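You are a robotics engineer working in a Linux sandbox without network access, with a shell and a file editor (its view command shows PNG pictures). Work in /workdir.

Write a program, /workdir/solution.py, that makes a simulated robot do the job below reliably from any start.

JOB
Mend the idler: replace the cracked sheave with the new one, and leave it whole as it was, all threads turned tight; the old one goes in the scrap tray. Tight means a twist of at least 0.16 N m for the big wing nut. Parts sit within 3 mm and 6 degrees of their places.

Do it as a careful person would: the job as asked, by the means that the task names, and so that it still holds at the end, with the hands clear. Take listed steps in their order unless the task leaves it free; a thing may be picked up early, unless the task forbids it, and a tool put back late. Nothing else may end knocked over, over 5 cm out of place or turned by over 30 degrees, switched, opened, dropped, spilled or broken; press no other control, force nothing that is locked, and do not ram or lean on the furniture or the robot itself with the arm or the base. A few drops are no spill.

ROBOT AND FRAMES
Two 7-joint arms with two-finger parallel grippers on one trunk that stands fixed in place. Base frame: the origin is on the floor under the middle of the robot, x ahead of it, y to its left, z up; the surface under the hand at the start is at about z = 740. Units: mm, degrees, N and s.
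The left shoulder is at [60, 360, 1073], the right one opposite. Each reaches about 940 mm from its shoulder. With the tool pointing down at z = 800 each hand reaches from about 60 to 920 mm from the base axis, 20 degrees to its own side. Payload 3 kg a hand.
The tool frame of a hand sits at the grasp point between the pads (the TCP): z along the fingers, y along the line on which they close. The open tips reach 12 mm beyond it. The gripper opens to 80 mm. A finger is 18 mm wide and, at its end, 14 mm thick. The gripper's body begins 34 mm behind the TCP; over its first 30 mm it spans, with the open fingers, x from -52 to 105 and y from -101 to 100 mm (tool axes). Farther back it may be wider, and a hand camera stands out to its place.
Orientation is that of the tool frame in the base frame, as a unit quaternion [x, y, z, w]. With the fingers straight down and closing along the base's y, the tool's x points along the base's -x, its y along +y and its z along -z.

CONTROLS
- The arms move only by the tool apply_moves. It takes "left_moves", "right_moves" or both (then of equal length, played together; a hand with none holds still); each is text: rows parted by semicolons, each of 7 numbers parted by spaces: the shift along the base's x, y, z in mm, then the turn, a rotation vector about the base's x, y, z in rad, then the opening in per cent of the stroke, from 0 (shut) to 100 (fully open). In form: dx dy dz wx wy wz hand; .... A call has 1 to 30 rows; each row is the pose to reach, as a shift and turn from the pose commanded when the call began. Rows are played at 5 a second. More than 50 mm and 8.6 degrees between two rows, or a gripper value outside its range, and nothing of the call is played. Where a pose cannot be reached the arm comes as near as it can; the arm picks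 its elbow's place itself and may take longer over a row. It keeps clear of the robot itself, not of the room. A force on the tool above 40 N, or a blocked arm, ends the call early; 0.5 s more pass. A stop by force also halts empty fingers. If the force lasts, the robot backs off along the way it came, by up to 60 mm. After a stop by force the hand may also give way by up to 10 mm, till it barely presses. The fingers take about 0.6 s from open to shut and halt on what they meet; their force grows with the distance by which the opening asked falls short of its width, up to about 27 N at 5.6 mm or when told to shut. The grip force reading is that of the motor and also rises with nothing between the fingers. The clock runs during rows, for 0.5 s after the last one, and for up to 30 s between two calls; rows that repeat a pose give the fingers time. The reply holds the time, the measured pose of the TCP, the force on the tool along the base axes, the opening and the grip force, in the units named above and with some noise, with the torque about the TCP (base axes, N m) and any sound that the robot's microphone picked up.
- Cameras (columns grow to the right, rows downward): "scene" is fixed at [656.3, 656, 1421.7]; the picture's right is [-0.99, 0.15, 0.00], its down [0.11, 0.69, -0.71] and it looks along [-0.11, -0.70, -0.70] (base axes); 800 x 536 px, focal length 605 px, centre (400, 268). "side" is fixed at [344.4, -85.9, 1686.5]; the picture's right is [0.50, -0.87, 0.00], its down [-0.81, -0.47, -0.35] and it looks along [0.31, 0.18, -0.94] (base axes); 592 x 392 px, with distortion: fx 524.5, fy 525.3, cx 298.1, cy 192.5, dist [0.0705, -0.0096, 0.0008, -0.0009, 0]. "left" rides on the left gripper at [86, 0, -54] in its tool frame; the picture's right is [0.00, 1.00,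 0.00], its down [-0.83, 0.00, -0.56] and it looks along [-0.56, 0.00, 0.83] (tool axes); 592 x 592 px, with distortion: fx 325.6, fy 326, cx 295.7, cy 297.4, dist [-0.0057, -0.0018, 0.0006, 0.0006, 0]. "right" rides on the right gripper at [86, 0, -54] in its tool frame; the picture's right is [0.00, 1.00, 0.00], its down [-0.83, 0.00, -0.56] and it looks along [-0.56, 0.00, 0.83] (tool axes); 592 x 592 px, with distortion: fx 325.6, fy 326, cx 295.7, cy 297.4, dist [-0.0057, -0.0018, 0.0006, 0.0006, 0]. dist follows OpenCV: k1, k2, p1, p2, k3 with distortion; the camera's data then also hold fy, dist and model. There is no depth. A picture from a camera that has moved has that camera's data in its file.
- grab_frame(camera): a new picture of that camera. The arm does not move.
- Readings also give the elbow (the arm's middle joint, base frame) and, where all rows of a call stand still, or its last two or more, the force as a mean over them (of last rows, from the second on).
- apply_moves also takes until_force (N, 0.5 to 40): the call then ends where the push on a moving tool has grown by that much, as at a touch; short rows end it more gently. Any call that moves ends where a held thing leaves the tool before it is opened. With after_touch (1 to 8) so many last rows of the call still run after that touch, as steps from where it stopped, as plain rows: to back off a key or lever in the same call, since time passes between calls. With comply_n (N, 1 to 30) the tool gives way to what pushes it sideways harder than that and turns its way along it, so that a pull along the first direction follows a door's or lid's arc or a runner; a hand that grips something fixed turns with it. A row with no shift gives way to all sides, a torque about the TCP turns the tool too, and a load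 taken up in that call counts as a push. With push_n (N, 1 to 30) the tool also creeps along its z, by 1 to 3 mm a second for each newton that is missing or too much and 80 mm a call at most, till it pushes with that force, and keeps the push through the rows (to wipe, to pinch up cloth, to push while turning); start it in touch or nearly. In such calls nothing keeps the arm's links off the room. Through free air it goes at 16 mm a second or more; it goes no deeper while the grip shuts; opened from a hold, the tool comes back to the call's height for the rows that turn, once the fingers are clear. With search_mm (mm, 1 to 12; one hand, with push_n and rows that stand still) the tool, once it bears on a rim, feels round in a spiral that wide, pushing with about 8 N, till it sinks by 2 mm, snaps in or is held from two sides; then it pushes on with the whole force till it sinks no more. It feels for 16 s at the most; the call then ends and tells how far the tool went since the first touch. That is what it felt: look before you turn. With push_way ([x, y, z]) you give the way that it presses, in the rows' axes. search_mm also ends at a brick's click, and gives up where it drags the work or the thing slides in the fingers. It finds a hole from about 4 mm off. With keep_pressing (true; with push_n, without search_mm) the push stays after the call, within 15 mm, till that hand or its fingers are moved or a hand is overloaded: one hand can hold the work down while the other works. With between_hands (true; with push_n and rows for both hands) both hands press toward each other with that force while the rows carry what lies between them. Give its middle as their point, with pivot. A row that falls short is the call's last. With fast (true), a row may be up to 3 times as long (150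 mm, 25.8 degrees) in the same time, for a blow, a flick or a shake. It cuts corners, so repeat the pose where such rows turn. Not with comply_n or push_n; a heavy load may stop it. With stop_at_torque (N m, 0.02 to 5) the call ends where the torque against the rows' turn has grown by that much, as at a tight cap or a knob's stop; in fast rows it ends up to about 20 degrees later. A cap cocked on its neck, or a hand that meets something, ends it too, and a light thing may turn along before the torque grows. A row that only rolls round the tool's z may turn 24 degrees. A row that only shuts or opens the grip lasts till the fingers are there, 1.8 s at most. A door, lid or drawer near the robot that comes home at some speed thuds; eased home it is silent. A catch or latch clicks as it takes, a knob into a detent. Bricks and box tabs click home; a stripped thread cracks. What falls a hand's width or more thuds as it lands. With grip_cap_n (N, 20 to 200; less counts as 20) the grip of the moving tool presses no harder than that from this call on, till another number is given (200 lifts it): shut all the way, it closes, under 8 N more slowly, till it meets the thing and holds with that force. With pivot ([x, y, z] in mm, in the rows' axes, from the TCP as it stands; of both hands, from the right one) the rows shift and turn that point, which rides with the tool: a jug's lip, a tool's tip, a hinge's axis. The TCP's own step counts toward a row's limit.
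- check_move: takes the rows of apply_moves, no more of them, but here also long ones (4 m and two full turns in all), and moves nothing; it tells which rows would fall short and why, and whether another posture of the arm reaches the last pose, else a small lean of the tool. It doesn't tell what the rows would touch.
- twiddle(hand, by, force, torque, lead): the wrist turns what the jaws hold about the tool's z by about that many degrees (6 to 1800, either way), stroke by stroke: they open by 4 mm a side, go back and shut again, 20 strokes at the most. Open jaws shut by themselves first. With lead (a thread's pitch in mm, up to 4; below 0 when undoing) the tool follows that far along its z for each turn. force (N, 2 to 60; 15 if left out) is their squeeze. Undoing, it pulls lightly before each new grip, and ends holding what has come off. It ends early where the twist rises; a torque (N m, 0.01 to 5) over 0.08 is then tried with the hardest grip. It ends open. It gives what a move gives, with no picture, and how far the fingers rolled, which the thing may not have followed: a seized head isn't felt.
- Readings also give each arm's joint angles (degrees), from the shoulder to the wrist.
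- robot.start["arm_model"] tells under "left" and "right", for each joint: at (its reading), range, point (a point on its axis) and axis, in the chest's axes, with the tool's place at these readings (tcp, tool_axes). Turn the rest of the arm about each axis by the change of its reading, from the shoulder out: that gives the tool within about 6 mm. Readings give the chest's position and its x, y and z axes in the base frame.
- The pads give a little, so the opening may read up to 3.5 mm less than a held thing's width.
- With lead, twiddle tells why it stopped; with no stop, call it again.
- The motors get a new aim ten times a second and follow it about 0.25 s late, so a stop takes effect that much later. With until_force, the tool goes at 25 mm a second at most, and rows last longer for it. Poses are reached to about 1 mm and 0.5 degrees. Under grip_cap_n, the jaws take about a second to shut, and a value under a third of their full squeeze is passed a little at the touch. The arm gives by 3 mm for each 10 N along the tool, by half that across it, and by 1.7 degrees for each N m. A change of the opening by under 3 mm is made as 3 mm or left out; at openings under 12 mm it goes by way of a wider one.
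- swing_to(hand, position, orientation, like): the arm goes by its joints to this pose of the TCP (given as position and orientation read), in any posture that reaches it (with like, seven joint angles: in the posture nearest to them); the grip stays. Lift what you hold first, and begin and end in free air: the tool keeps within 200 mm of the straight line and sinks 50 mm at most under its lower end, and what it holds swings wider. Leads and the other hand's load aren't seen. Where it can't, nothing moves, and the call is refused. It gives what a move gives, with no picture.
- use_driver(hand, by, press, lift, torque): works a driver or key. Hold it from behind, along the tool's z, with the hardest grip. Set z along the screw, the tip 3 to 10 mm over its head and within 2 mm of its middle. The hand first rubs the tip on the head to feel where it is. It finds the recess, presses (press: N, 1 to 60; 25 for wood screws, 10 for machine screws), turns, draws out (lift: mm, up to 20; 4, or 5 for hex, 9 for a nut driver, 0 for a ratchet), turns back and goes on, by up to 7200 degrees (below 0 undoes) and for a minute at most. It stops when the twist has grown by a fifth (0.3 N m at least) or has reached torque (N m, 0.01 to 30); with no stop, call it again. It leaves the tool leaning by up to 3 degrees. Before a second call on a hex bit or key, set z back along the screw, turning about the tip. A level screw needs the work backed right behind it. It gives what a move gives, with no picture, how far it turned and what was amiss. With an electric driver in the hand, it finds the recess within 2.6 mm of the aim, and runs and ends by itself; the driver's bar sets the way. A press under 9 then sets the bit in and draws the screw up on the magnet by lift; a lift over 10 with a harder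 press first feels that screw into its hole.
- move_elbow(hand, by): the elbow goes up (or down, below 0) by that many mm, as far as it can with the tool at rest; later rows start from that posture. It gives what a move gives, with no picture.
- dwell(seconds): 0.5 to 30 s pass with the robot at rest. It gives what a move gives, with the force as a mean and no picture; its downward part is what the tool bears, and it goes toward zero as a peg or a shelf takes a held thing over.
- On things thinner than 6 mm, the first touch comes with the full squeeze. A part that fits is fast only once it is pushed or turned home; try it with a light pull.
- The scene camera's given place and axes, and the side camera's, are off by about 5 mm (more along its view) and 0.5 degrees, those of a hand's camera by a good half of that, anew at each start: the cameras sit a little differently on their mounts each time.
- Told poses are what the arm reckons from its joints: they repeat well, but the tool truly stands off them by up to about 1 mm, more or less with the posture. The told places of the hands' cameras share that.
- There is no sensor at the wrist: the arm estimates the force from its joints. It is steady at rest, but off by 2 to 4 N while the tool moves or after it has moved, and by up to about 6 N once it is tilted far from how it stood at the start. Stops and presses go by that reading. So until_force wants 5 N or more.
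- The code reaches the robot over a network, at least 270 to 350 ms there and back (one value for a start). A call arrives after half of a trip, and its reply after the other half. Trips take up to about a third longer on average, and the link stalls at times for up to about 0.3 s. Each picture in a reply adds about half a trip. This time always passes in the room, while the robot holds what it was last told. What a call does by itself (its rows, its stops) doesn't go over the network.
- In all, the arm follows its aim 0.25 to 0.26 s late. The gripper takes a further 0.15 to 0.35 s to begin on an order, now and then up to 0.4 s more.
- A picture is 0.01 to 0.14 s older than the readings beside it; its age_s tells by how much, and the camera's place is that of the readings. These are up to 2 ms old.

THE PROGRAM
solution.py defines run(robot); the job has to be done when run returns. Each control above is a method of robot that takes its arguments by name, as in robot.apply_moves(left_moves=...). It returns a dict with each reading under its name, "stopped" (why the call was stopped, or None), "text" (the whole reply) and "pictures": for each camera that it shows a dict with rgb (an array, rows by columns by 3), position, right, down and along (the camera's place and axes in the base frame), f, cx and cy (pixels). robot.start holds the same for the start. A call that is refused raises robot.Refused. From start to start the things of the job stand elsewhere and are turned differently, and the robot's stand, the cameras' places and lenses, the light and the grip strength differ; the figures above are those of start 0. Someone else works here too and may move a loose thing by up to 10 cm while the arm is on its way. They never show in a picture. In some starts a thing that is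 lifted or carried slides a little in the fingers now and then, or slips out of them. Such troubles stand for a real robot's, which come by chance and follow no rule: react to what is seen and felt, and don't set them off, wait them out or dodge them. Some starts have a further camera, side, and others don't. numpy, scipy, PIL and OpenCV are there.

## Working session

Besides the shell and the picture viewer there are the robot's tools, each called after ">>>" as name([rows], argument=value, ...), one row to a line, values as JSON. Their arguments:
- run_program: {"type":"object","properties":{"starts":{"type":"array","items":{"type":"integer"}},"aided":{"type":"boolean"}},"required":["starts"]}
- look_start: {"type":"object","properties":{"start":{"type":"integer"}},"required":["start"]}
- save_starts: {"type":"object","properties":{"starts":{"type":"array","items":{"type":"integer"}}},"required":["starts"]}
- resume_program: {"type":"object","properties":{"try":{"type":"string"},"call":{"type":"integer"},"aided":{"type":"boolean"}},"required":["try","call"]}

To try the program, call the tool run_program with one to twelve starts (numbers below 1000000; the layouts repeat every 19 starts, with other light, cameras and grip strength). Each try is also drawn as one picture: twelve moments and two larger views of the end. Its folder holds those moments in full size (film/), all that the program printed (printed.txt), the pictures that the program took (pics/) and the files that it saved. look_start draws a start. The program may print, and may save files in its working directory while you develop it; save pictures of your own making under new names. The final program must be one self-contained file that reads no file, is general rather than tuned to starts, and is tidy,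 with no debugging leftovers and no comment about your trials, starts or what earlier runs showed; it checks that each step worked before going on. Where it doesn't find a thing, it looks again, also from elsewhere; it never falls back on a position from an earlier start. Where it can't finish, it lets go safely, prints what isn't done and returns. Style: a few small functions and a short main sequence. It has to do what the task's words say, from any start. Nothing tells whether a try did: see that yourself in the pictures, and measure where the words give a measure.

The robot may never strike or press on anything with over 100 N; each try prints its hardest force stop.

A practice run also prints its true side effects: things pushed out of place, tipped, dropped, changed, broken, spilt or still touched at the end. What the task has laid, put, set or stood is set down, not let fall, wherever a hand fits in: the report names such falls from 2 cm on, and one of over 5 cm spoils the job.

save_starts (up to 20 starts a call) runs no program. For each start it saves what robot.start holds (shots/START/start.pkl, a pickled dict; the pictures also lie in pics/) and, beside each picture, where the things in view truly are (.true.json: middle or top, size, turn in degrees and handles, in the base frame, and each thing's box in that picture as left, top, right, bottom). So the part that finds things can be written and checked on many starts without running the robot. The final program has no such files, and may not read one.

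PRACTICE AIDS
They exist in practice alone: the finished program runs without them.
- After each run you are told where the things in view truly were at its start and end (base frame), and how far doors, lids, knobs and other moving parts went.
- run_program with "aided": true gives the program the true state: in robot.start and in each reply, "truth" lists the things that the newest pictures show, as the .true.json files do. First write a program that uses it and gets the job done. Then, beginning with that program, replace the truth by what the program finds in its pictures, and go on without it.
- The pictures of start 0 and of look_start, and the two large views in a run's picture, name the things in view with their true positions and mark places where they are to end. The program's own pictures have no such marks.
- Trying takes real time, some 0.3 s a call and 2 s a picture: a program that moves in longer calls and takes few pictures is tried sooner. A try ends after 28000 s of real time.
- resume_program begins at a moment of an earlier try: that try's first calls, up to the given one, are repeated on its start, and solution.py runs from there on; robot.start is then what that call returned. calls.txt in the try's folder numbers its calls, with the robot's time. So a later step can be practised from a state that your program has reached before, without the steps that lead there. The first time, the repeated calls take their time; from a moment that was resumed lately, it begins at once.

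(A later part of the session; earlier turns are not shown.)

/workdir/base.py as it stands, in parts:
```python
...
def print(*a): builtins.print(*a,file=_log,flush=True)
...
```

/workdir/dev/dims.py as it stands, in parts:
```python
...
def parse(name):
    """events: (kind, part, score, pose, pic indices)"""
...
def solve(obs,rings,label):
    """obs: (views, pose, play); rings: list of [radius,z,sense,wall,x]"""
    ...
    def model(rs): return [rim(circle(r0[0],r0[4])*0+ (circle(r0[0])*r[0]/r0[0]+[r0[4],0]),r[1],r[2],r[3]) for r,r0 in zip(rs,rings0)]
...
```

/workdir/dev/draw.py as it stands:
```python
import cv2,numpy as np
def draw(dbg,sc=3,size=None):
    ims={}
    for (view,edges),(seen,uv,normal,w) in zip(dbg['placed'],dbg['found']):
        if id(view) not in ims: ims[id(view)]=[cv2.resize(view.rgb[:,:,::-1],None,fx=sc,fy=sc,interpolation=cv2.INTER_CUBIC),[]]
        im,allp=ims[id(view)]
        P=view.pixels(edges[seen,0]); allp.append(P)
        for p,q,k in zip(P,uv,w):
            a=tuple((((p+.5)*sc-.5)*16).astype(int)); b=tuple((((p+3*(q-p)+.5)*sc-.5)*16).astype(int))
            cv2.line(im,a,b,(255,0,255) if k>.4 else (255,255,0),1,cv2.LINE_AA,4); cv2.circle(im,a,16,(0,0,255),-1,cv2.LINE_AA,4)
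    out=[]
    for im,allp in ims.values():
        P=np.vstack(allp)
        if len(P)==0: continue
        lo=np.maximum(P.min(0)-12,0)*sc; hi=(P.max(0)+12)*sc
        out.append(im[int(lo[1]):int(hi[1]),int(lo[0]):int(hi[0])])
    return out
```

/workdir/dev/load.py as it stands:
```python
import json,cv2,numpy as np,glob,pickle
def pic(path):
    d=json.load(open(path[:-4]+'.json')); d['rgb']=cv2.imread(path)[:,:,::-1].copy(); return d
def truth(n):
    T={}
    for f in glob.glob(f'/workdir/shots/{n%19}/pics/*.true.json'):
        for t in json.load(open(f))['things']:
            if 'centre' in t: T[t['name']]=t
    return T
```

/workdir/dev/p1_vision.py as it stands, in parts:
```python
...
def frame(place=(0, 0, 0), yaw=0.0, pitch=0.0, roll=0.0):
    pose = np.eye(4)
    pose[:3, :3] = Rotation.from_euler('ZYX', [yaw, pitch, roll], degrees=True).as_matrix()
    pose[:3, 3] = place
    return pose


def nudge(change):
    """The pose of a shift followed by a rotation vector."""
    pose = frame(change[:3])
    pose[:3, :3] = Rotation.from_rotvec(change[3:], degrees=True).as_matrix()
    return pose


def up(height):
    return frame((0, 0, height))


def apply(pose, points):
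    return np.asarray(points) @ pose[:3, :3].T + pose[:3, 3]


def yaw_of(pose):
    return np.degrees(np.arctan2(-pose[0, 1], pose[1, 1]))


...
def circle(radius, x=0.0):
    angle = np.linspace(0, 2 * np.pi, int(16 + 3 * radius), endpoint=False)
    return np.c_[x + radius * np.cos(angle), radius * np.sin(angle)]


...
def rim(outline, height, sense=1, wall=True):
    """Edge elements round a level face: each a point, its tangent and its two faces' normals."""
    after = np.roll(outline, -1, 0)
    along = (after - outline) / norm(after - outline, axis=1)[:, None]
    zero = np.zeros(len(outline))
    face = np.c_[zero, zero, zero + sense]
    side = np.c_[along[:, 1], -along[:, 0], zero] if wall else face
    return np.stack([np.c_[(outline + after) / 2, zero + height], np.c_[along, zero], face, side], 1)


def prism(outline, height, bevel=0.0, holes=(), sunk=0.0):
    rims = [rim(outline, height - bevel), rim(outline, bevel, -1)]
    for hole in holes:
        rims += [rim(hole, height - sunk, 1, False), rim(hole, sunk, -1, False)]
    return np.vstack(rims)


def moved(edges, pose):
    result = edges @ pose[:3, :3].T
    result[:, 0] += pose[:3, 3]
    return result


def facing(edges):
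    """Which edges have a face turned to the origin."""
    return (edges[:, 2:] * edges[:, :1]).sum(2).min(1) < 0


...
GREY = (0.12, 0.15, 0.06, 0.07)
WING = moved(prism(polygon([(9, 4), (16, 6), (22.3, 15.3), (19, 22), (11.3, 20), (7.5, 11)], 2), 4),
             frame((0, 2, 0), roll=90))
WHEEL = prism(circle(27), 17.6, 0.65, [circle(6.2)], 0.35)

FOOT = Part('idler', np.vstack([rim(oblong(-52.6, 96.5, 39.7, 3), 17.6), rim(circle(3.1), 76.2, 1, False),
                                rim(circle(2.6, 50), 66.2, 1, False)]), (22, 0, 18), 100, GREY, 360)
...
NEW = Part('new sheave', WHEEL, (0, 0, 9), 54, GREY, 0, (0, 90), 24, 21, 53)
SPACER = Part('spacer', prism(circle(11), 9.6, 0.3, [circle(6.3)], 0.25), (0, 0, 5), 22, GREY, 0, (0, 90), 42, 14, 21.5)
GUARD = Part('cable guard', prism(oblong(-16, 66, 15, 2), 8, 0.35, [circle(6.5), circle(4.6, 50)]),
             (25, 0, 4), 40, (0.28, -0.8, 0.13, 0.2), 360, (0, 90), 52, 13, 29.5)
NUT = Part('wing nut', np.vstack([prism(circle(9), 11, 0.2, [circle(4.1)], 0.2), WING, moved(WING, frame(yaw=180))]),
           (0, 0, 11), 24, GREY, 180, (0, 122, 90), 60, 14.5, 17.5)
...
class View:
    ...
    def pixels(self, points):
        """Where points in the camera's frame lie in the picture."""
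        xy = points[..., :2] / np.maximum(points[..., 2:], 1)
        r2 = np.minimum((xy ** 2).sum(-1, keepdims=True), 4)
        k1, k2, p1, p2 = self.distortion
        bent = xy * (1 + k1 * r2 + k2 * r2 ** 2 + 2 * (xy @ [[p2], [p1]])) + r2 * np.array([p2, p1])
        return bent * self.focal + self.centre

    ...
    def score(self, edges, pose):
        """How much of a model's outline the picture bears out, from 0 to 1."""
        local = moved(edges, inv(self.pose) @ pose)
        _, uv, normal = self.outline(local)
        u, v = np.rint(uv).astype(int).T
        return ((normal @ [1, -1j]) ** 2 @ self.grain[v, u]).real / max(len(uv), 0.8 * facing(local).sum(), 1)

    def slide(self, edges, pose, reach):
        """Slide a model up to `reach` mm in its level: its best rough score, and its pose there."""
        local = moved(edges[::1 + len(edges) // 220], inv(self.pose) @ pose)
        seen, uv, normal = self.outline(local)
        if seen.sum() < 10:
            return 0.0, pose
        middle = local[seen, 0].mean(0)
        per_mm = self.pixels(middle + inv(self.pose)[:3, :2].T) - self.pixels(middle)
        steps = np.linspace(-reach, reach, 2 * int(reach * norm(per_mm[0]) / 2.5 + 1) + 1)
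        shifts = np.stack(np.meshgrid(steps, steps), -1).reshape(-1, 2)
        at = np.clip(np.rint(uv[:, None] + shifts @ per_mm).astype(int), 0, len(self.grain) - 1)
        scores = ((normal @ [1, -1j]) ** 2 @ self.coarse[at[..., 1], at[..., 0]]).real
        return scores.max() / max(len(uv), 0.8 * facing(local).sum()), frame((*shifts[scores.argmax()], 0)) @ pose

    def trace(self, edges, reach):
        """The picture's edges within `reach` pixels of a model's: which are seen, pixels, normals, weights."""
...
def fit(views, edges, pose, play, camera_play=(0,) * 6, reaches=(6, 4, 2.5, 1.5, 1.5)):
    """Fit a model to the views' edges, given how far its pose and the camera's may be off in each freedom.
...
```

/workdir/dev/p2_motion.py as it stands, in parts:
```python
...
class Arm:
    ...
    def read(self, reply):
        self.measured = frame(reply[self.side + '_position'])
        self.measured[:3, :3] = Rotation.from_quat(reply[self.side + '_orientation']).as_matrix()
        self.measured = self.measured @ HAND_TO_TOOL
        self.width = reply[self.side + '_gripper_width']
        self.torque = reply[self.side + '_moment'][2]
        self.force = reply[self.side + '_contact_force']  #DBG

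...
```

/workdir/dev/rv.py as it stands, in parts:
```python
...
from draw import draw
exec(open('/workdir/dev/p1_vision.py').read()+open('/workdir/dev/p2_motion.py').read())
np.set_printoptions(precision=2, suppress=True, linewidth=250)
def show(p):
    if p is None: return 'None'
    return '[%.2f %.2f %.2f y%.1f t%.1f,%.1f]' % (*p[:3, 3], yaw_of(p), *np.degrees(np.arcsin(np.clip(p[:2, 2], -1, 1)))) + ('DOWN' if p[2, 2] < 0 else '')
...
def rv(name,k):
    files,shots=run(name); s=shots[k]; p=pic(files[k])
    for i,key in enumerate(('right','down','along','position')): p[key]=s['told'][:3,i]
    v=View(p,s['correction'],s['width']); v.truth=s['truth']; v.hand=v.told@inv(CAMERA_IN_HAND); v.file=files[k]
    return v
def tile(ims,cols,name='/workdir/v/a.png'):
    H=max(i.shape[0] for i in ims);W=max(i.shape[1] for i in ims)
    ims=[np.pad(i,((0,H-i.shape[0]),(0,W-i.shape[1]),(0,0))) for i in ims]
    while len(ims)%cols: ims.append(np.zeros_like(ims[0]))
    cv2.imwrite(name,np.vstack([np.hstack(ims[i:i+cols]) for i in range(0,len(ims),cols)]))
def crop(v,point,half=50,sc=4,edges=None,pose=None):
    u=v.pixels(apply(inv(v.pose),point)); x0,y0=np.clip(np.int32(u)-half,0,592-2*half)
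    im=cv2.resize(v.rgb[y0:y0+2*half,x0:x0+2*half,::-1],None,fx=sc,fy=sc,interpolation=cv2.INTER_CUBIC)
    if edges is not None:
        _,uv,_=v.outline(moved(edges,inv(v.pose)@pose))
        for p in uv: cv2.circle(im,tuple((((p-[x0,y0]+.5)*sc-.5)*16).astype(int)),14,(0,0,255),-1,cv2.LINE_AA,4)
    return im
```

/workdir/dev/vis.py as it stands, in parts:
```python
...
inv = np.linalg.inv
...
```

```bash
cd /workdir && for s in 5 6; do awk '/== tighten/{c++} /== check/{c=0} c>=1' runs/013_start$s/log.txt | grep '^  go\|on stud' | tail -32 | awk '{ if ($1=="go") {for(i=1;i<=NF;i++) if($i=="Mz") m=$(i+1); printf "%s/%s:%s%s  ", $13,$12,m,($0~/stopped/?"*":"")} else print}' ; echo; done; grep -h 'in hand\|search_mm\|on stud wing\|wing nut 0' runs/013_start*/log.txt | grep -v 'start4' | cut -c1-170 | grep -v '^pick\|^find'
cat > dev/t7.py <<'EOF'
exec(open('/workdir/dev/rv.py').read())
ims=[]
for k in (60,61,62):
    v=rv('013_start4',k); ims+=[crop(v,[585,-37,750],110,2)]
tile(ims,3)
EOF
python3 dev/t7.py
```

```text
y-70.2/819.2:0.07  y110.0/819.3:0.01  y-70.1/818.6:0.05  y110.0/818.6:0.03  y-70.3/818.0:0.1  y110.2/818.2:-0.09  y-70.3/817.5:0.1  y110.0/817.7:0.06  y-70.1/817.1:0.0  y109.9/817.4:-0.06  y-70.3/816.6:-0.09  y110.2/816.5:0.09  y-70.2/815.6:0.23  y110.0/815.9:-0.04  y65.1/815.8:-0.03  y19.8/815.6:-0.04  y-25.0/815.2:-0.07  y-69.8/815.0:-0.03  y110.1/814.8:0.0  y64.9/814.6:0.03  y20.1/814.5:-0.07  y-24.7/814.3:-0.06  y-69.6/814.1:0.05  y109.9/814.6:0.07  y64.9/814.4:0.03  y35.2/814.4:0.11*  y34.9/814.4:0.45  y34.2/814.4:0.64  y33.2/861.8:0.13  y0.0/889.8:0.02  y-0.5/890.5:0.09  on stud wing nut 0.48 [-0.2 0.1 59.6 y6.7 t0.3,-0.3]

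y-70.2/822.0:-0.07  y110.0/821.3:-0.05  y-70.3/821.0:-0.13  y110.2/820.8:-0.09  y-70.2/820.3:-0.03  y110.1/820.1:-0.13  y-70.5/819.6:-0.03  y109.7/819.8:-0.04  y-70.4/819.1:-0.03  y110.2/819.2:-0.17  y-70.3/818.8:-0.04  y110.0/818.6:-0.09  y-70.3/818.0:0.1  y110.1/818.4:-0.09  y-70.2/817.7:-0.19  y110.1/818.0:-0.09  y-70.3/817.5:-0.04  y110.1/816.6:-0.05  y-70.6/816.1:0.03  y110.2/815.9:0.05  y65.3/815.6:-0.04  y20.0/815.7:-0.03  y-25.1/815.4:-0.05  y-69.9/815.3:-0.08  y110.2/815.9:-0.05  y65.3/815.8:0.14  y34.4/815.6:0.15*  y34.0/815.6:0.53  y33.0/861.8:-0.09  y-0.5/890.0:-0.15  y-0.2/889.4:-0.08  on stud wing nut 0.48 [-0.2 -0.2 60.0 y8.8 t-0.1,-0.1]

on stud wing nut 0.57 [-0.1 -0.2 60.7 y-0.4 t-0.2,-0.6]
in hand new sheave 0.68 [0.4 -0.0 -20.9 y0.0 t0.1,0.0] | free 0.68 [0.4 -0.0 -20.9 y0.0 t0.1,0.0] | was [0.0 0.0 -21.0 y-0.0 t0.0,0.0] err [-0.63 -0.06  0.89] tyaw 108.0 
in hand new sheave 0.70 [0.4 -0.1 -20.9 y0.0 t0.2,0.0] | free 0.70 [0.5 -0.1 -21.0 y0.0 t0.1,0.1] | was [0.4 -0.0 -20.9 y0.0 t0.1,0.0] err [-0.12 -0.2   0.27] tyaw 109.0 
in hand spacer 0.60 [1.2 -0.0 -13.8 y0.0 t-0.4,-0.1] | free 0.63 [1.9 0.0 -14.2 y0.0 t-1.6,-0.6] | was [0.0 0.0 -14.0 y-0.0 t0.0,0.0] err [ 0.48 -0.06  0.24] tyaw -79.0 t
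in hand spacer 0.67 [1.2 -0.0 -13.8 y0.0 t-0.6,-0.1] | free 0.69 [2.0 -0.0 -14.2 y0.0 t-1.5,-0.2] | was [1.2 -0.0 -13.8 y0.0 t-0.4,-0.1] err [ 0.56 -0.34  0.27] tyaw -79.
in hand cable guard 0.82 [25.3 0.1 -12.9 y-179.7 t-0.4,0.1] | free 0.82 [25.2 0.1 -12.8 y-179.7 t-0.4,0.2] | was [25.0 -0.0 -13.0 y180.0 t0.0,0.0] err [-0.42  0.93  0.09]
in hand cable guard 0.82 [25.2 0.1 -12.8 y-179.7 t-0.4,0.0] | free 0.82 [25.1 0.1 -12.7 y-179.7 t-0.4,-0.1] | was [25.3 0.1 -12.9 y-179.7 t-0.4,0.1] err [-0.25  0.25  0.1
in hand wing nut 0.50 [0.8 0.1 -14.6 y0.3 t0.4,-0.0] | free 0.54 [1.7 -0.0 -15.5 y0.6 t2.3,0.7] | was [0.0 0.0 -14.5 y-0.0 t0.0,0.0] err [-0.54  1.4  -0.2 ] tyaw 110.0 tt
in hand wing nut 0.53 [1.0 -0.0 -14.8 y-0.1 t0.7,-0.2] | free 0.53 [2.1 0.0 -15.8 y-0.2 t2.6,-0.4] | was [0.8 0.1 -14.6 y0.3 t0.4,-0.0] err [-0.92  1.73 -0.09] tyaw 111.0
on stud wing nut 0.59 [0.1 -0.2 66.9 y9.7 t0.3,-0.0]
on stud wing nut 0.58 [0.1 -0.3 67.2 y9.9 t0.7,-0.4]
on stud wing nut 0.56 [0.3 -0.3 60.0 y19.7 t-0.0,-0.0]
on stud wing nut 0.49 [-0.1 0.1 59.8 y0.4 t0.3,0.2]
in hand new sheave 0.63 [0.4 0.1 -20.8 y-0.0 t0.2,-0.2] | free 0.63 [0.2 0.1 -20.7 y-0.0 t0.4,-0.2] | was [0.0 0.0 -21.0 y-0.0 t0.0,0.0] err [ 0.54  1.08 -0.24] tyaw 165.
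in hand new sheave 0.64 [0.3 0.1 -20.7 y-0.0 t0.3,-0.3] | free 0.64 [0.2 0.1 -20.6 y-0.0 t0.4,-0.3] | was [0.4 0.1 -20.8 y-0.0 t0.2,-0.2] err [ 1.18  1.06 -0.16] tyaw 166
in hand spacer 0.67 [-1.3 -0.0 -14.1 y0.0 t-0.4,-0.0] | free 0.67 [-0.6 -0.0 -14.5 y0.0 t-1.1,-0.0] | was [0.0 0.0 -14.0 y-0.0 t0.0,0.0] err [ 2.04  1.25 -0.29] tyaw -100
in hand spacer 0.64 [-1.3 -0.0 -14.1 y-0.0 t-0.5,0.0] | free 0.64 [-1.5 -0.0 -13.9 y-0.0 t-0.7,0.2] | was [-1.3 -0.0 -14.1 y0.0 t-0.4,-0.0] err [ 1.78  1.43 -0.68] tyaw -
in hand cable guard 0.84 [24.8 -0.0 -13.6 y179.9 t-0.3,0.1] | free 0.85 [25.2 -0.0 -13.8 y179.9 t-0.5,0.2] | was [25.0 -0.0 -13.0 y180.0 t0.0,0.0] err [0.09 1.26 0.23] ty
in hand cable guard 0.85 [25.0 0.0 -13.7 y-180.0 t-0.5,0.1] | free 0.87 [25.3 0.0 -13.8 y179.9 t-0.6,0.0] | was [24.8 -0.0 -13.6 y179.9 t-0.3,0.1] err [ 1.07  1.2  -0.43]
on stud wing nut 0.18 [0.0 -0.0 63.7 y12.3 t0.3,-0.6]
on stud wing nut 0.45 [-0.3 0.2 59.1 y0.6 t0.1,-0.2]
in hand new sheave 0.62 [0.4 -0.1 -20.7 y-0.0 t-0.5,0.5] | free 0.62 [0.3 -0.2 -20.6 y-0.0 t-0.6,0.9] | was [0.0 0.0 -21.0 y-0.0 t0.0,0.0] err [ 1.52 -0.03  0.53] tyaw 81
in hand new sheave 0.67 [0.3 -0.2 -20.6 y-0.0 t-0.5,0.6] | free 0.67 [0.3 -0.2 -20.5 y-0.0 t-0.5,0.6] | was [0.4 -0.1 -20.7 y-0.0 t-0.5,0.5] err [ 1.21 -0.06 -0.31] tyaw 
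in hand spacer 0.64 [0.4 -0.0 -14.0 y0.0 t-0.4,-0.0] | free 0.67 [1.1 0.0 -14.3 y0.0 t-1.8,-0.4] | was [0.0 0.0 -14.0 y-0.0 t0.0,0.0] err [ 1.27 -0.12 -0.3 ] tyaw -117.0 
in hand spacer 0.55 [0.4 -0.0 -14.0 y-0.0 t-0.6,-0.0] | free 0.58 [2.7 -0.1 -15.4 y-0.0 t-2.2,0.2] | was [0.4 -0.0 -14.0 y0.0 t-0.4,-0.0] err [ 1.12  0.19 -1.13] tyaw -11
in hand cable guard 0.83 [25.4 0.0 -13.2 y179.9 t-0.4,-0.1] | free 0.85 [26.1 -0.0 -13.6 y179.9 t-0.8,-0.1] | was [25.0 -0.0 -13.0 y180.0 t0.0,0.0] err [ 0.01  0.92 -0.28
in hand cable guard 0.83 [25.6 -0.0 -13.3 y179.9 t-0.7,-0.2] | free 0.84 [25.9 0.0 -13.5 y180.0 t-0.9,-0.4] | was [25.4 0.0 -13.2 y179.9 t-0.4,-0.1] err [ 0.24  0.79 -0.8
in hand wing nut 0.42 [0.4 -0.0 -14.5 y0.0 t-0.1,0.4] | free 0.46 [3.0 -0.4 -16.3 y0.4 t2.1,1.3] | was [0.0 0.0 -14.5 y-0.0 t0.0,0.0] err [ 0.96  1.33 -0.93] tyaw -110.0 
in hand wing nut 0.40 [1.1 -0.2 -14.5 y-0.0 t0.1,0.8] | free 0.43 [5.0 -0.3 -18.1 y0.3 t-0.7,0.7] | was [0.4 -0.0 -14.5 y0.0 t-0.1,0.4] err [ 0.47  1.58 -0.66] tyaw -110.
  go l t432 [723.9 3.1 829.7 y70.0 t0.8,-0.1] -> [723.1 6.6 821.9 y70.0 t0.5,-0.1] w 17.1 F [-1.2, -0.7, 3.3] Mz 0.18 {'push_n': 8, 'search_mm': 2.5} stopped in row 2 (le
on stud wing nut 0.52 [-0.1 -0.1 66.9 y7.9 t0.5,0.1]
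on stud wing nut 0.55 [-0.1 -0.2 67.1 y7.8 t0.1,-0.2]
on stud wing nut 0.48 [-0.2 0.1 59.6 y6.7 t0.3,-0.3]
on stud wing nut 0.46 [0.0 -0.3 61.0 y0.1 t0.2,0.2]
in hand new sheave 0.62 [0.4 0.1 -21.1 y0.0 t-0.3,-0.0] | free 0.63 [0.6 0.1 -21.2 y0.0 t-0.6,-0.0] | was [0.0 0.0 -21.0 y-0.0 t0.0,0.0] err [ 0.5  -0.52  0.57] tyaw -25.
in hand new sheave 0.69 [0.5 0.2 -21.1 y0.0 t-0.4,-0.1] | free 0.70 [0.6 0.2 -21.2 y0.0 t-0.5,-0.1] | was [0.4 0.1 -21.1 y0.0 t-0.3,-0.0] err [-0.21 -0.18  0.75] tyaw -25
in hand spacer 0.63 [1.2 0.0 -13.9 y0.0 t-0.4,-0.0] | free 0.65 [1.9 0.1 -14.1 y0.0 t-1.5,-0.1] | was [0.0 0.0 -14.0 y-0.0 t0.0,0.0] err [ 0.42  0.   -0.65] tyaw -119.0 t
in hand spacer 0.61 [1.3 0.1 -13.8 y0.0 t-0.8,-0.1] | free 0.62 [2.0 0.1 -14.2 y0.0 t-1.7,-0.4] | was [1.2 0.0 -13.9 y0.0 t-0.4,-0.0] err [ 0.78 -0.79 -0.71] tyaw -120.0 
in hand cable guard 0.86 [25.5 0.1 -13.6 y-180.0 t-0.2,0.0] | free 0.87 [26.1 0.1 -14.0 y-179.9 t-0.5,0.1] | was [25.0 -0.0 -13.0 y180.0 t0.0,0.0] err [-0.52 -0.39  0.22]
in hand cable guard 0.87 [25.7 0.1 -13.8 y-180.0 t-0.3,0.1] | free 0.87 [26.0 0.1 -14.0 y-180.0 t-0.4,0.0] | was [25.5 0.1 -13.6 y-180.0 t-0.2,0.0] err [-0.19 -0.37 -0.61
in hand wing nut 0.37 [1.1 -0.0 -14.5 y-0.2 t0.3,0.0] | free 0.39 [1.6 0.0 -15.2 y0.2 t2.7,0.2] | was [0.0 0.0 -14.5 y-0.0 t0.0,0.0] err [-0.08  0.85 -0.3 ] tyaw -110.0 t
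in hand wing nut 0.38 [1.3 0.0 -14.6 y-0.2 t0.5,0.0] | free 0.40 [4.1 0.3 -16.4 y0.1 t-3.4,-0.7] | was [1.1 -0.0 -14.5 y-0.2 t0.3,0.0] err [ 0.32  0.49 -0.59] tyaw -110.0
  go l t431 [691.4 1.5 829.8 y70.0 t-0.1,-0.4] -> [691.6 3.8 821.5 y70.0 t-0.0,-0.0] w 17.0 F [0.5, -0.9, -0.9] Mz -0.05 {'push_n': 8, 'search_mm': 2.5} stopped in row 2 
on stud wing nut 0.54 [-0.1 0.1 66.3 y10.3 t-0.0,-0.1]
on stud wing nut 0.52 [0.0 -0.3 67.6 y10.4 t-0.1,0.0]
on stud wing nut 0.48 [-0.2 -0.2 60.0 y8.8 t-0.1,-0.1]
```

View /workdir/v/a.png

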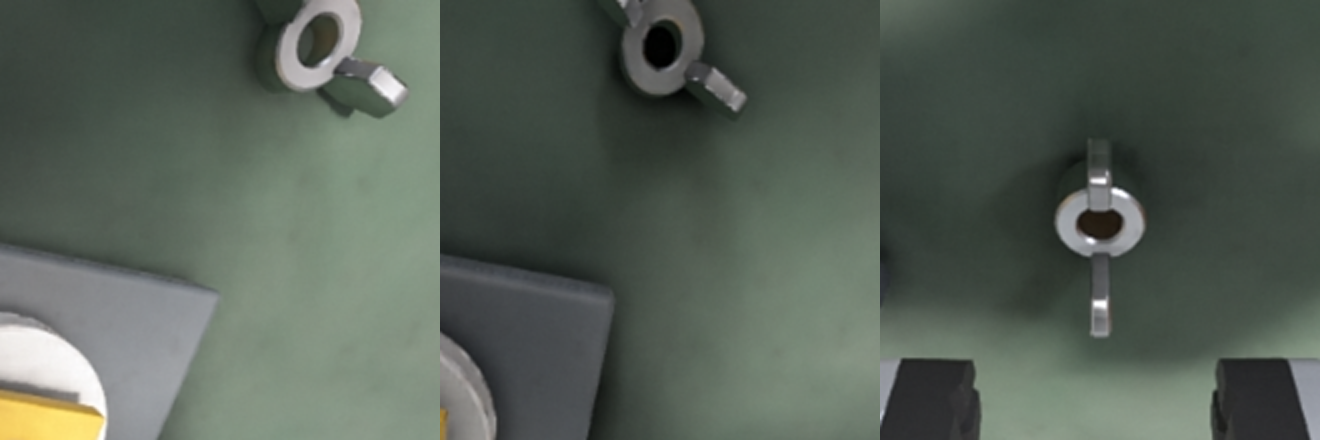

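```bash
cd /workdir && cat > dev/t7.py <<'EOF'
__name__='x'
exec(open('/workdir/dev/dims.py').read())
ims=[]
for r in ('013_start3','013_start5','013_start6'):
    ks=[e[4][-1] for e in parse(r) if e[0]=='in hand' and e[1]=='wing nut']
    v=rv(r,ks[0]); P=v.hand@up(-14.5)
    ims+=[crop(v,P[:3,3]+[0,0,13],85,3,NUT.edges,P)]
for r in ('013_start3','013_start5','013_start6'):
    ks=[e[4][-1] for e in parse(r) if e[0]=='in hand' and e[1]=='wing nut']
    v=rv(r,ks[1]); P=v.hand@up(-14.5)
    ims+=[crop(v,P[:3,3]+[0,0,13],85,3)]
tile(ims,3)
EOF
python3 dev/t7.py
```

```text
(no output)
```

View /workdir/v/a.png

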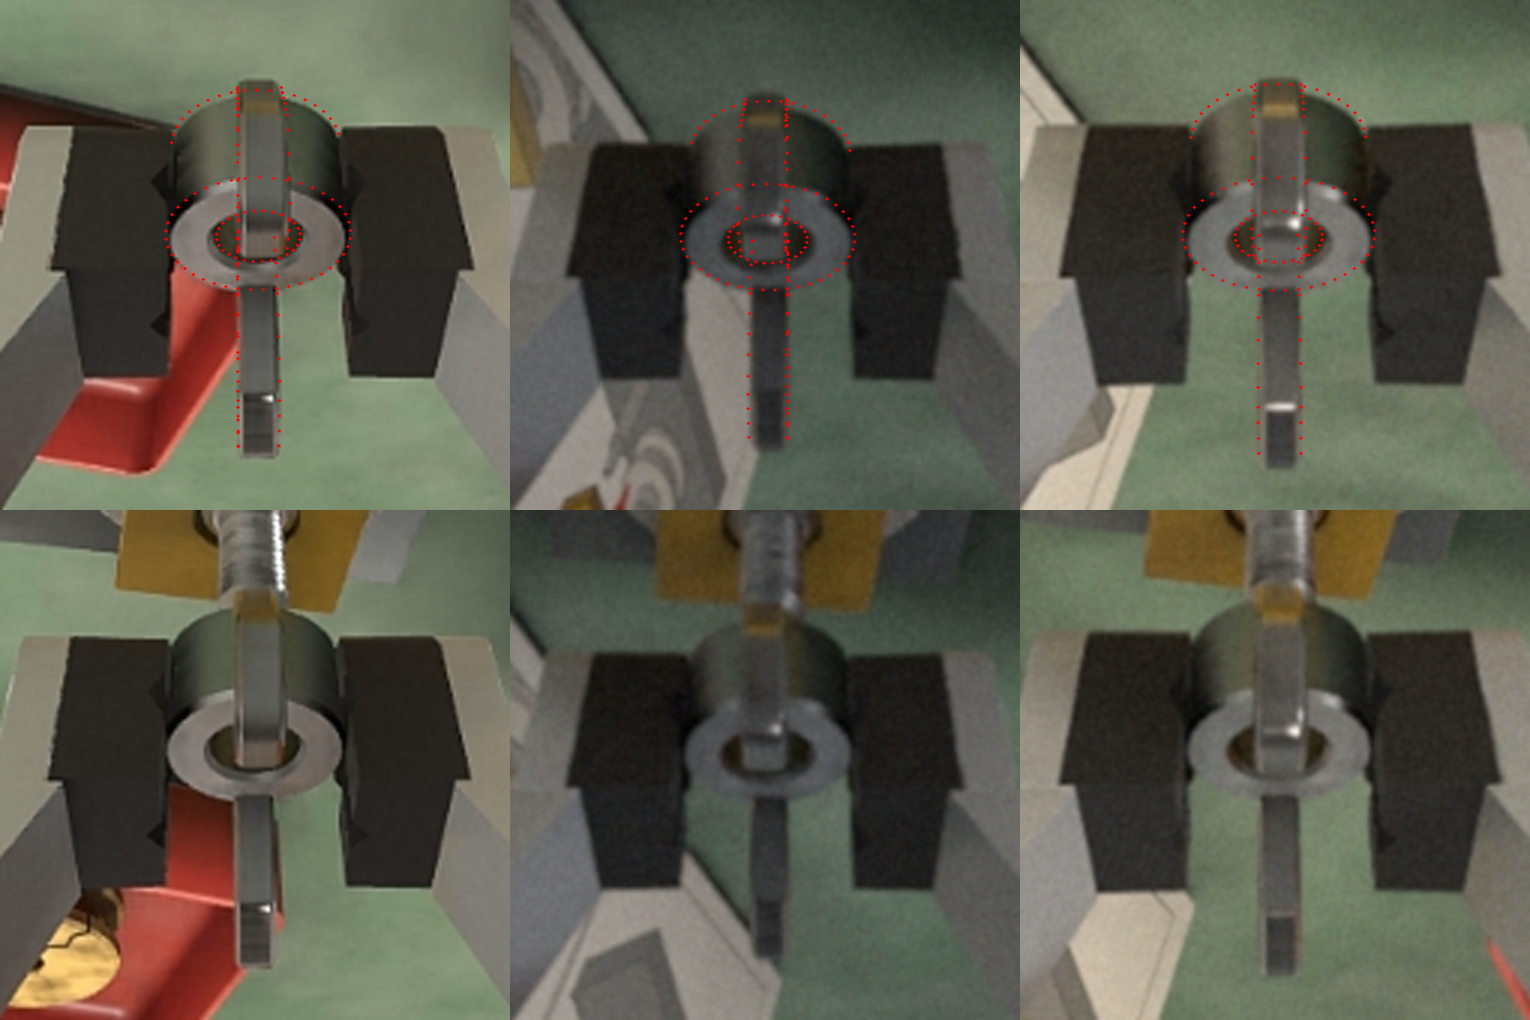

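```bash
cd /workdir && python3 - <<'EOF'
def sub(f,a,b,n=1):
    s=open(f).read(); assert s.count(a)>=1,(f,a); open(f,'w').write(s.replace(a,b,n))
f='dev/p1_vision.py'
sub(f,'''    side = np.c_[along[:, 1], -along[:, 0], zero] if wall else face
    return np.stack([np.c_[(outline + after) / 2, zero + height], np.c_[along, zero], face, side], 1)


def prism(outline, height, bevel=0.0, holes=(), sunk=0.0):
    rims = [rim(outline, height - bevel), rim(outline, bevel, -1)]
    for hole in holes:
        rims += [rim(hole, height - sunk, 1, False), rim(hole, sunk, -1, False)]
    return np.vstack(rims)
''','''    side = np.c_[along[:, 1], -along[:, 0], zero] * wall
    return np.stack([np.c_[(outline + after) / 2, zero + height], np.c_[along, zero], face, side], 1)


def prism(outline, height, bevel=0.0, holes=()):
    """The rims of an upright body and of its holes, and the lines that run up its wall."""
    edges = [rim(outline, height - bevel), rim(outline, bevel, -1)]
    for hole in holes:
        edges += [rim(hole, height - 0.3, 1, False), rim(hole, 0.3, -1, False)]
    side, upward = edges[0][:, 3], edges[0][:, 2]
    for z in np.linspace(0, height, int(height / 2.5) + 3)[1:-1]:
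        edges.append(np.stack([np.c_[outline, np.full(len(side), z)], upward, side, np.roll(side, 1, 0)], 1))
    return np.vstack(edges)
''')
sub(f,'''    """Which edges have a face turned to the origin."""
    return (edges[:, 2:] * edges[:, :1]).sum(2).min(1) < 0
''','''    """Which edges show from the origin: sharp ones with a face toward it, smooth ones on the skyline."""
    away = (edges[:, 2:] * edges[:, :1]).sum(2)
    smooth = (edges[:, 2] * edges[:, 3]).sum(1) > 0.9
    return (away.min(1) < 0) & ~(smooth & (away.max(1) < 0))
''')
sub(f,"17.6, 0.65, [circle(6.2)], 0.35)","17.6, 0.65, [circle(6.2)])")
sub(f,"9.6, 0.3, [circle(6.3)], 0.25)","9.6, 0.3, [circle(6.3)])")
sub(f,"[circle(4.1)], 0.2)","[circle(4.6)])")
sub(f,"        local = moved(edges[::1 + len(edges) // 220], inv(self.pose) @ pose)\n","        local = moved(edges, inv(self.pose) @ pose)\n        local = local[facing(local)]\n        local = local[::1 + len(local) // 140]\n")
sub(f,"0.8 * facing(local).sum()), frame((*shifts","0.8 * len(local)), frame((*shifts")
EOF
cat > dev/dims2.py <<'EOF'
__name__='x'
exec(open('/workdir/dev/dims.py').read())
def poly(c,counts): return np.vstack([np.linspace(a,b,n,endpoint=False) for a,b,n in zip(c,np.roll(c,-1,0),counts)])
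def nut(p,drop=True):
    c=p[:12].reshape(6,2); t,R,H,b,r=p[12:]
    w=moved(prism(poly(c,[4,6,4,4,5,4]),t),frame((0,t/2,0),roll=90))
    return np.vstack([prism(circle(9)*R/9,H,b,[circle(4.6)*r/4.6]),w,moved(w,frame(yaw=180))])
def opt(model,p0,obs,sig,its=(4,3,2,2,1.5,1.5)):
    p=np.array(p0,float); xs=[np.zeros(6) for o in obs]; n=len(p)
    for reach in its:
        E=model(p); Es=[model(p+.01*np.eye(n)[k]) for k in range(n)]
        N=n+6*len(obs); H=np.zeros((N,N)); g=np.zeros(N); sc=[]
        for i,(views,P0,play) in enumerate(obs):
            for v in views:
                loc=moved(E,inv(v.pose)@P0@nudge(xs[i])); seen,uv,nrm,w=v.trace(loc,reach)
                f=lambda E_,x:((v.pixels(apply(inv(v.pose)@P0@nudge(x),E_[seen,0]))-uv)*nrm).sum(1)
                e=f(E,xs[i]); J=np.array([f(Ek,xs[i])-e for Ek in Es]+[f(E,xs[i]+.01*np.eye(6)[k])-e for k in range(6)]).T/.01
                idx=np.r_[:n,n+6*i:n+6*i+6]; W=w/(1+(3*e/reach)**2)
                H[np.ix_(idx,idx)]+=J.T*W@J; g[idx]+=J.T*W@e; sc.append(v.score(E,P0@nudge(xs[i])))
        pr=np.r_[np.full(n,sig**-2.),np.concatenate([np.array(o[2],float)**-2 for o in obs])]
        s=-np.linalg.solve(H+np.diag(pr),g+pr*np.r_[p-p0,np.concatenate(xs)])*1.3
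        p+=s[:n]; xs=[x+s[n+6*i:n+6*i+6] for i,x in enumerate(xs)]
        print(np.round(np.mean(sc),3),p)
    return p,xs
if 'nut' in sys.argv:
    obs=[]
    for r in ['012_start0','012_start1','012_start2','013_start3','013_start4','013_start5','013_start6']:
        first=True
        for kind,part,score,p,pics,l in parse(r):
            if kind=='idler': F=frame(p[:3],p[3])
            if part!='wing nut': continue
            if kind=='on stud' and score>.4 and p[2]<62:
                obs.append(([rv(r,k) for k in pics[-2:]+([pics[-1]+1] if first else [])],F@frame((0,0,60),p[3]),(.3,.3,.1,.1,.1,1))); first=False
            if kind=='pick' and (r!='013_start4' or pics[-1]<66): obs.append(([rv(r,k) for k in pics],frame((p[0],p[1],740),p[3]),(1,1,.05,.1,.1,1)))
            if kind=='in hand': v=rv(r,pics[-1]); obs.append(([v],v.hand@up(-14.5),(.4,.1,.2,.1,.2,.5)))
    print(len(obs))
    p,xs=opt(nut,[9,4,16,6,22.3,15.3,19,22,11.3,20,7.5,11,3.7,8.9,11,.2,4.6],obs,.5,(4,3,3,2,2,2,1.5,1.5))
    print(np.array(xs))
    E=nut(p); ims=[]
    for i in (0,4,5,7,10,13,14,15):
        views,P,_=obs[i]; P=P@nudge(xs[i]); v=views[-1]; near=norm(v.pose[:3,3]-P[:3,3])<115
        ims.append(crop(v,P[:3,3]+[0,0,13],*((80,3) if near else (60,4)),E,P))
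    tile(ims,4)
EOF
python3 dev/dims2.py nut
```

```text
22
0.491 [ 9.35  3.61 15.79  5.22 22.5  15.2  19.04 22.03 11.25 19.96  7.54 11.04  3.7   8.89 11.04  0.58  4.56]
0.52 [ 9.58  3.36 16.09  5.33 22.63 15.17 19.1  22.09 11.19 19.93  7.55 11.04  3.7   8.93 11.07  0.66  4.57]
0.527 [ 9.76  3.21 16.23  5.45 22.69 15.15 19.16 22.17 11.15 19.91  7.58 11.06  3.69  8.94 11.11  0.69  4.59]
0.528 [ 9.85  3.17 16.27  5.52 22.7  15.09 19.21 22.22 11.12 19.87  7.61 11.06  3.69  8.96 11.11  0.7   4.59]
0.527 [ 9.9   3.14 16.28  5.53 22.69 15.   19.26 22.27 11.09 19.83  7.64 11.07  3.69  8.97 11.09  0.7   4.6 ]
0.53 [ 9.92  3.11 16.21  5.49 22.69 14.92 19.3  22.33 11.06 19.77  7.67 11.07  3.69  8.97 11.08  0.7   4.6 ]
0.529 [ 9.9   3.13 16.25  5.57 22.7  14.86 19.33 22.37 11.03 19.71  7.7  11.06  3.69  8.98 11.09  0.71  4.6 ]
0.529 [ 9.89  3.11 16.26  5.61 22.7  14.78 19.35 22.4  10.99 19.64  7.71 11.06  3.69  8.98 11.08  0.71  4.61]
[[ 0.11  0.17  0.   -0.   -0.02  0.11]
 [ 0.3  -0.02  0.07 -0.01  0.03  0.3 ]
 [ 0.07  0.14 -0.04 -0.01 -0.02  0.23]
 [ 0.05 -0.05  0.12  0.01 -0.01  0.23]
 [-0.15  0.22 -0.01  0.    0.   -0.32]
 [ 0.28  0.01  0.01 -0.01  0.09  0.45]
 [ 0.29 -0.13  0.04  0.04  0.09 -0.13]
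 [ 0.03 -0.39  0.02  0.01  0.01 -0.31]
 [-0.01  0.06  0.07  0.01  0.   -0.28]
 [-0.49  0.13 -0.03 -0.01  0.03 -0.05]
 [ 0.6  -0.38  0.    0.01  0.01  0.53]
 [-1.18  0.1  -0.02  0.01  0.01  0.23]
 [-0.11 -0.21 -0.02  0.    0.02 -0.47]
 [-0.23  0.02  0.   -0.01  0.   -0.01]
 [ 0.41  0.01  0.12 -0.02 -0.01  0.08]
 [ 0.4   0.    0.12 -0.01  0.01 -0.04]
 [-0.28  0.01  0.    0.01 -0.02 -0.2 ]
 [-0.13  0.07  0.09  0.01  0.02  0.11]
 [-0.62 -0.06 -0.02 -0.    0.01 -0.19]
 [ 0.37  0.03  0.12 -0.01 -0.03  0.01]
 [ 0.45  0.05  0.04 -0.    0.03  0.01]
 [-0.27 -0.3   0.02  0.02 -0.   -0.26]]
```

View /workdir/v/a.png

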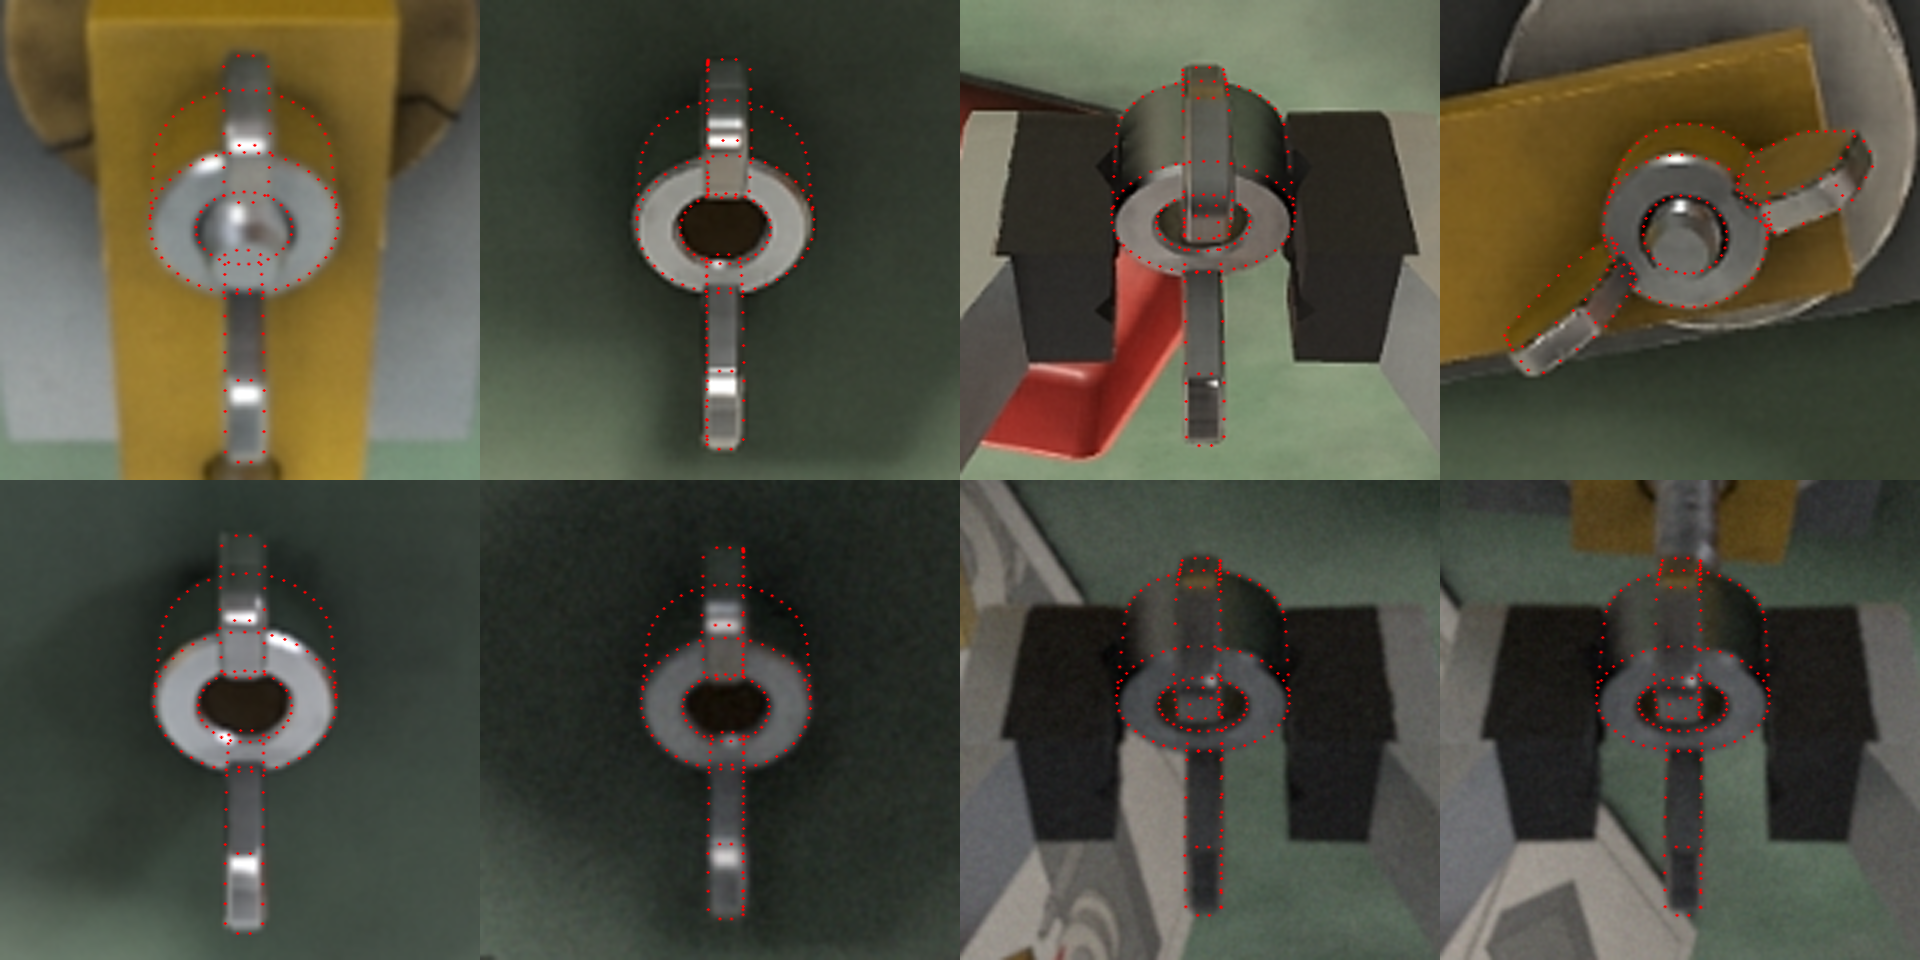

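```bash
cd /workdir && python3 - <<'EOF'
def sub(f,a,b,n=1):
    s=open(f).read(); assert s.count(a)>=1,(f,a); open(f,'w').write(s.replace(a,b,n))
f='dev/p1_vision.py'
sub(f,'''[(9, 4), (16, 6), (22.3, 15.3), (19, 22), (11.3, 20), (7.5, 11)], 2), 4),
             frame((0, 2, 0), roll=90))''','''[(9.5, 3.2), (16.3, 5.6), (22.7, 14.9), (19.3, 22.3), (11, 19.7), (7.7, 11)], 2), 3.7),
             frame((0, 1.85, 0), roll=90))''')
sub(f,"prism(circle(9), 11, 0.2,","prism(circle(9), 11.1, 0.7,")
EOF
cat > dev/t10.py <<'EOF'
__name__='x'
exec(open('/workdir/dev/dims.py').read())
def assembly(parts): return np.vstack([FOOT.edges] + [moved(part.edges, up(part.seat)) for part in parts])
ST={'new sheave':[],'spacer':[NEW],'cable guard':[NEW],'wing nut':[NEW,GUARD]}
P={'new sheave':NEW,'spacer':SPACER,'cable guard':GUARD,'wing nut':NUT}
ims=[]
for r in ['012_start0','012_start1','012_start2','013_start3','013_start4','013_start5','013_start6']:
    last=None
    for kind,part,score,p,pics,l in parse(r):
        if kind=='idler': F=frame(p[:3],p[3])
        if kind=='in hand' and last=='in hand':
            v=rv(r,pics[-1]); s,q=fit([v],assembly(ST[part]),frame((.8,-.8,0))@F,(3,3,0,0,0,3))
            h=frame((25,0,-13),180) if part=='cable guard' else up(-P[part].grip)
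            if part=='cable guard' and abs(p[3])<90: h=frame((-25,0,-13))
            sp=3*bool(P[part].period)
            s1,q1=fit([v],P[part].edges,v.hand@h,(1,.5,.3,.7,.7,sp));s2,q2=fit([v],P[part].edges,v.hand@h,(3,1,3,4,8,sp))
            print(r,'%-12s'%part,'%.2f'%s,(q-F)[:2,3],'%.2f'%(yaw_of(q)-yaw_of(F)),'| %.2f'%s1,show(inv(v.hand)@q1),'%.2f'%s2,show(inv(v.hand)@q2))
            if r in('013_start3','013_start6'): ims.append(cv2.resize(crop(v,q[:3,3],296,1,assembly(ST[part]),q),None,fx=.75,fy=.75))
        last=kind
tile(ims,4)
EOF
python3 dev/t10.py; grep -n 'park\|== ' runs/013_start4/log.txt | head -8; sed -n '125,135p' runs/013_start4/calls.txt | cut -c1-150
```

```text
012_start0 new sheave   0.38 [-0.13 -0.16] 0.00 | 0.63 [0.16 0.02 -21.31 y0.0 t-0.3,-0.2] 0.64 [0.51 0.01 -21.56 y0.0 t-0.6,-0.2]
012_start0 spacer       0.61 [-0.11  0.01] 0.35 | 0.64 [0.97 0.17 -13.76 y-0.0 t-0.4,0.0] 0.64 [0.82 0.20 -13.51 y0.0 t-1.3,-0.0]
012_start1 new sheave   0.40 [ 0.26 -0.05] 0.18 | 0.65 [0.47 0.10 -21.10 y0.0 t-0.3,-0.0] 0.65 [0.70 0.10 -21.26 y0.0 t-0.5,-0.1]
012_start1 spacer       0.58 [ 0.06 -0.19] 0.17 | 0.61 [0.55 -0.03 -13.88 y0.0 t-0.4,-0.0] 0.62 [0.75 -0.00 -13.88 y-0.0 t-1.2,0.0]
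012_start2 new sheave   0.37 [-1.07  0.66] -0.01 | 0.40 [0.48 0.22 -21.00 y-0.0 t-0.0,0.2] 0.39 [0.63 -0.20 -21.80 y0.0 t0.3,1.5]
012_start2 spacer       0.58 [0.11 0.15] 0.00 | 0.60 [0.44 0.13 -13.81 y-0.0 t-0.4,0.1] 0.59 [-0.02 0.12 -13.29 y-0.0 t-1.3,0.4]
013_start3 new sheave   0.36 [0.47 0.79] 0.07 | 0.69 [0.38 -0.04 -20.96 y0.0 t0.1,0.0] 0.69 [0.36 -0.05 -20.94 y0.0 t0.2,0.1]
013_start3 spacer       0.57 [-0.12 -0.04] -0.59 | 0.65 [1.17 -0.02 -13.80 y0.0 t-0.4,-0.1] 0.65 [1.24 -0.01 -13.76 y0.0 t-0.9,-0.1]
013_start3 cable guard  0.32 [ 0.61 -1.69] 0.04 | 0.83 [25.31 0.09 -12.71 y-179.7 t-0.4,-0.1] 0.83 [25.14 0.07 -12.56 y-179.7 t-0.4,-0.1]
013_start3 wing nut     0.57 [0.15 0.12] -0.06 | 0.56 [0.32 -0.14 -14.48 y-0.2 t0.3,-0.1] 0.57 [0.47 -0.08 -14.72 y-0.2 t1.0,-0.3]
013_start4 new sheave   0.41 [-0.01  0.14] 0.18 | 0.63 [0.38 0.11 -20.82 y-0.0 t0.2,-0.2] 0.64 [0.14 0.10 -20.64 y-0.0 t0.4,-0.3]
013_start4 spacer       0.56 [ 0.29 -0.28] -0.06 | 0.65 [-1.30 -0.02 -14.05 y-0.0 t-0.4,0.0] 0.64 [-1.44 -0.02 -13.90 y-0.0 t-0.7,0.1]
013_start4 cable guard  0.34 [ 0.01 -1.79] 0.06 | 0.86 [24.70 0.06 -13.35 y-180.0 t-0.3,-0.0] 0.88 [24.97 0.04 -13.51 y-180.0 t-0.5,0.0]
013_start5 new sheave   0.51 [-0.4   0.48] 0.06 | 0.65 [0.40 -0.15 -20.69 y-0.0 t-0.5,0.4] 0.64 [0.33 -0.18 -20.61 y-0.0 t-0.6,0.6]
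013_start5 spacer       0.56 [0.09 0.16] -0.42 | 0.53 [0.32 0.00 -13.95 y-0.0 t-0.3,0.0] 0.52 [0.54 -0.01 -14.04 y-0.0 t-1.0,0.1]
013_start5 cable guard  0.33 [-0.15 -0.34] 0.13 | 0.83 [25.32 -0.00 -13.05 y179.9 t-0.5,-0.2] 0.84 [25.83 0.03 -13.33 y180.0 t-0.8,-0.6]
013_start5 wing nut     0.55 [-0.06 -0.25] -0.18 | 0.46 [0.49 -0.08 -14.44 y-0.4 t-0.0,0.0] 0.46 [-0.15 -0.12 -13.75 y-0.1 t-0.4,0.6]
013_start6 new sheave   0.49 [-0.61  0.14] 0.03 | 0.68 [0.40 0.14 -21.10 y0.0 t-0.3,-0.1] 0.68 [0.58 0.14 -21.24 y0.0 t-0.5,-0.1]
013_start6 spacer       0.61 [-0.7  -0.21] 0.19 | 0.58 [1.17 0.06 -13.79 y0.0 t-0.4,-0.0] 0.59 [1.35 0.08 -13.80 y0.0 t-1.3,-0.5]
013_start6 cable guard  0.29 [-0.2   0.09] 0.16 | 0.86 [25.32 0.02 -13.46 y180.0 t-0.1,0.0] 0.88 [25.71 0.07 -13.70 y-180.0 t-0.3,-0.1]
013_start6 wing nut     0.54 [-0.04  0.05] 0.04 | 0.45 [0.55 0.02 -14.48 y-0.1 t-0.1,-0.0] 0.46 [0.70 -0.18 -14.54 y-0.0 t-0.0,1.2]
1:== find the idler
13:== set up the left camera
29:== set up the right camera
45:== unscrew the wing nut
92:== take off the wing nut
93:== take off the cable guard
112:== take off the spacer
131:== scrap the cracked sheave
125 271.6 s grab_frame
126 274.9 s apply_moves
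127 275.2 s grab_frame
128 277.7 s apply_moves
129 279.9 s apply_moves
130 280.2 s grab_frame
131 283.1 s apply_moves
132 283.4 s grab_frame
133 285.2 s apply_moves
134 285.5 s grab_frame
135 289.1 s apply_moves
```

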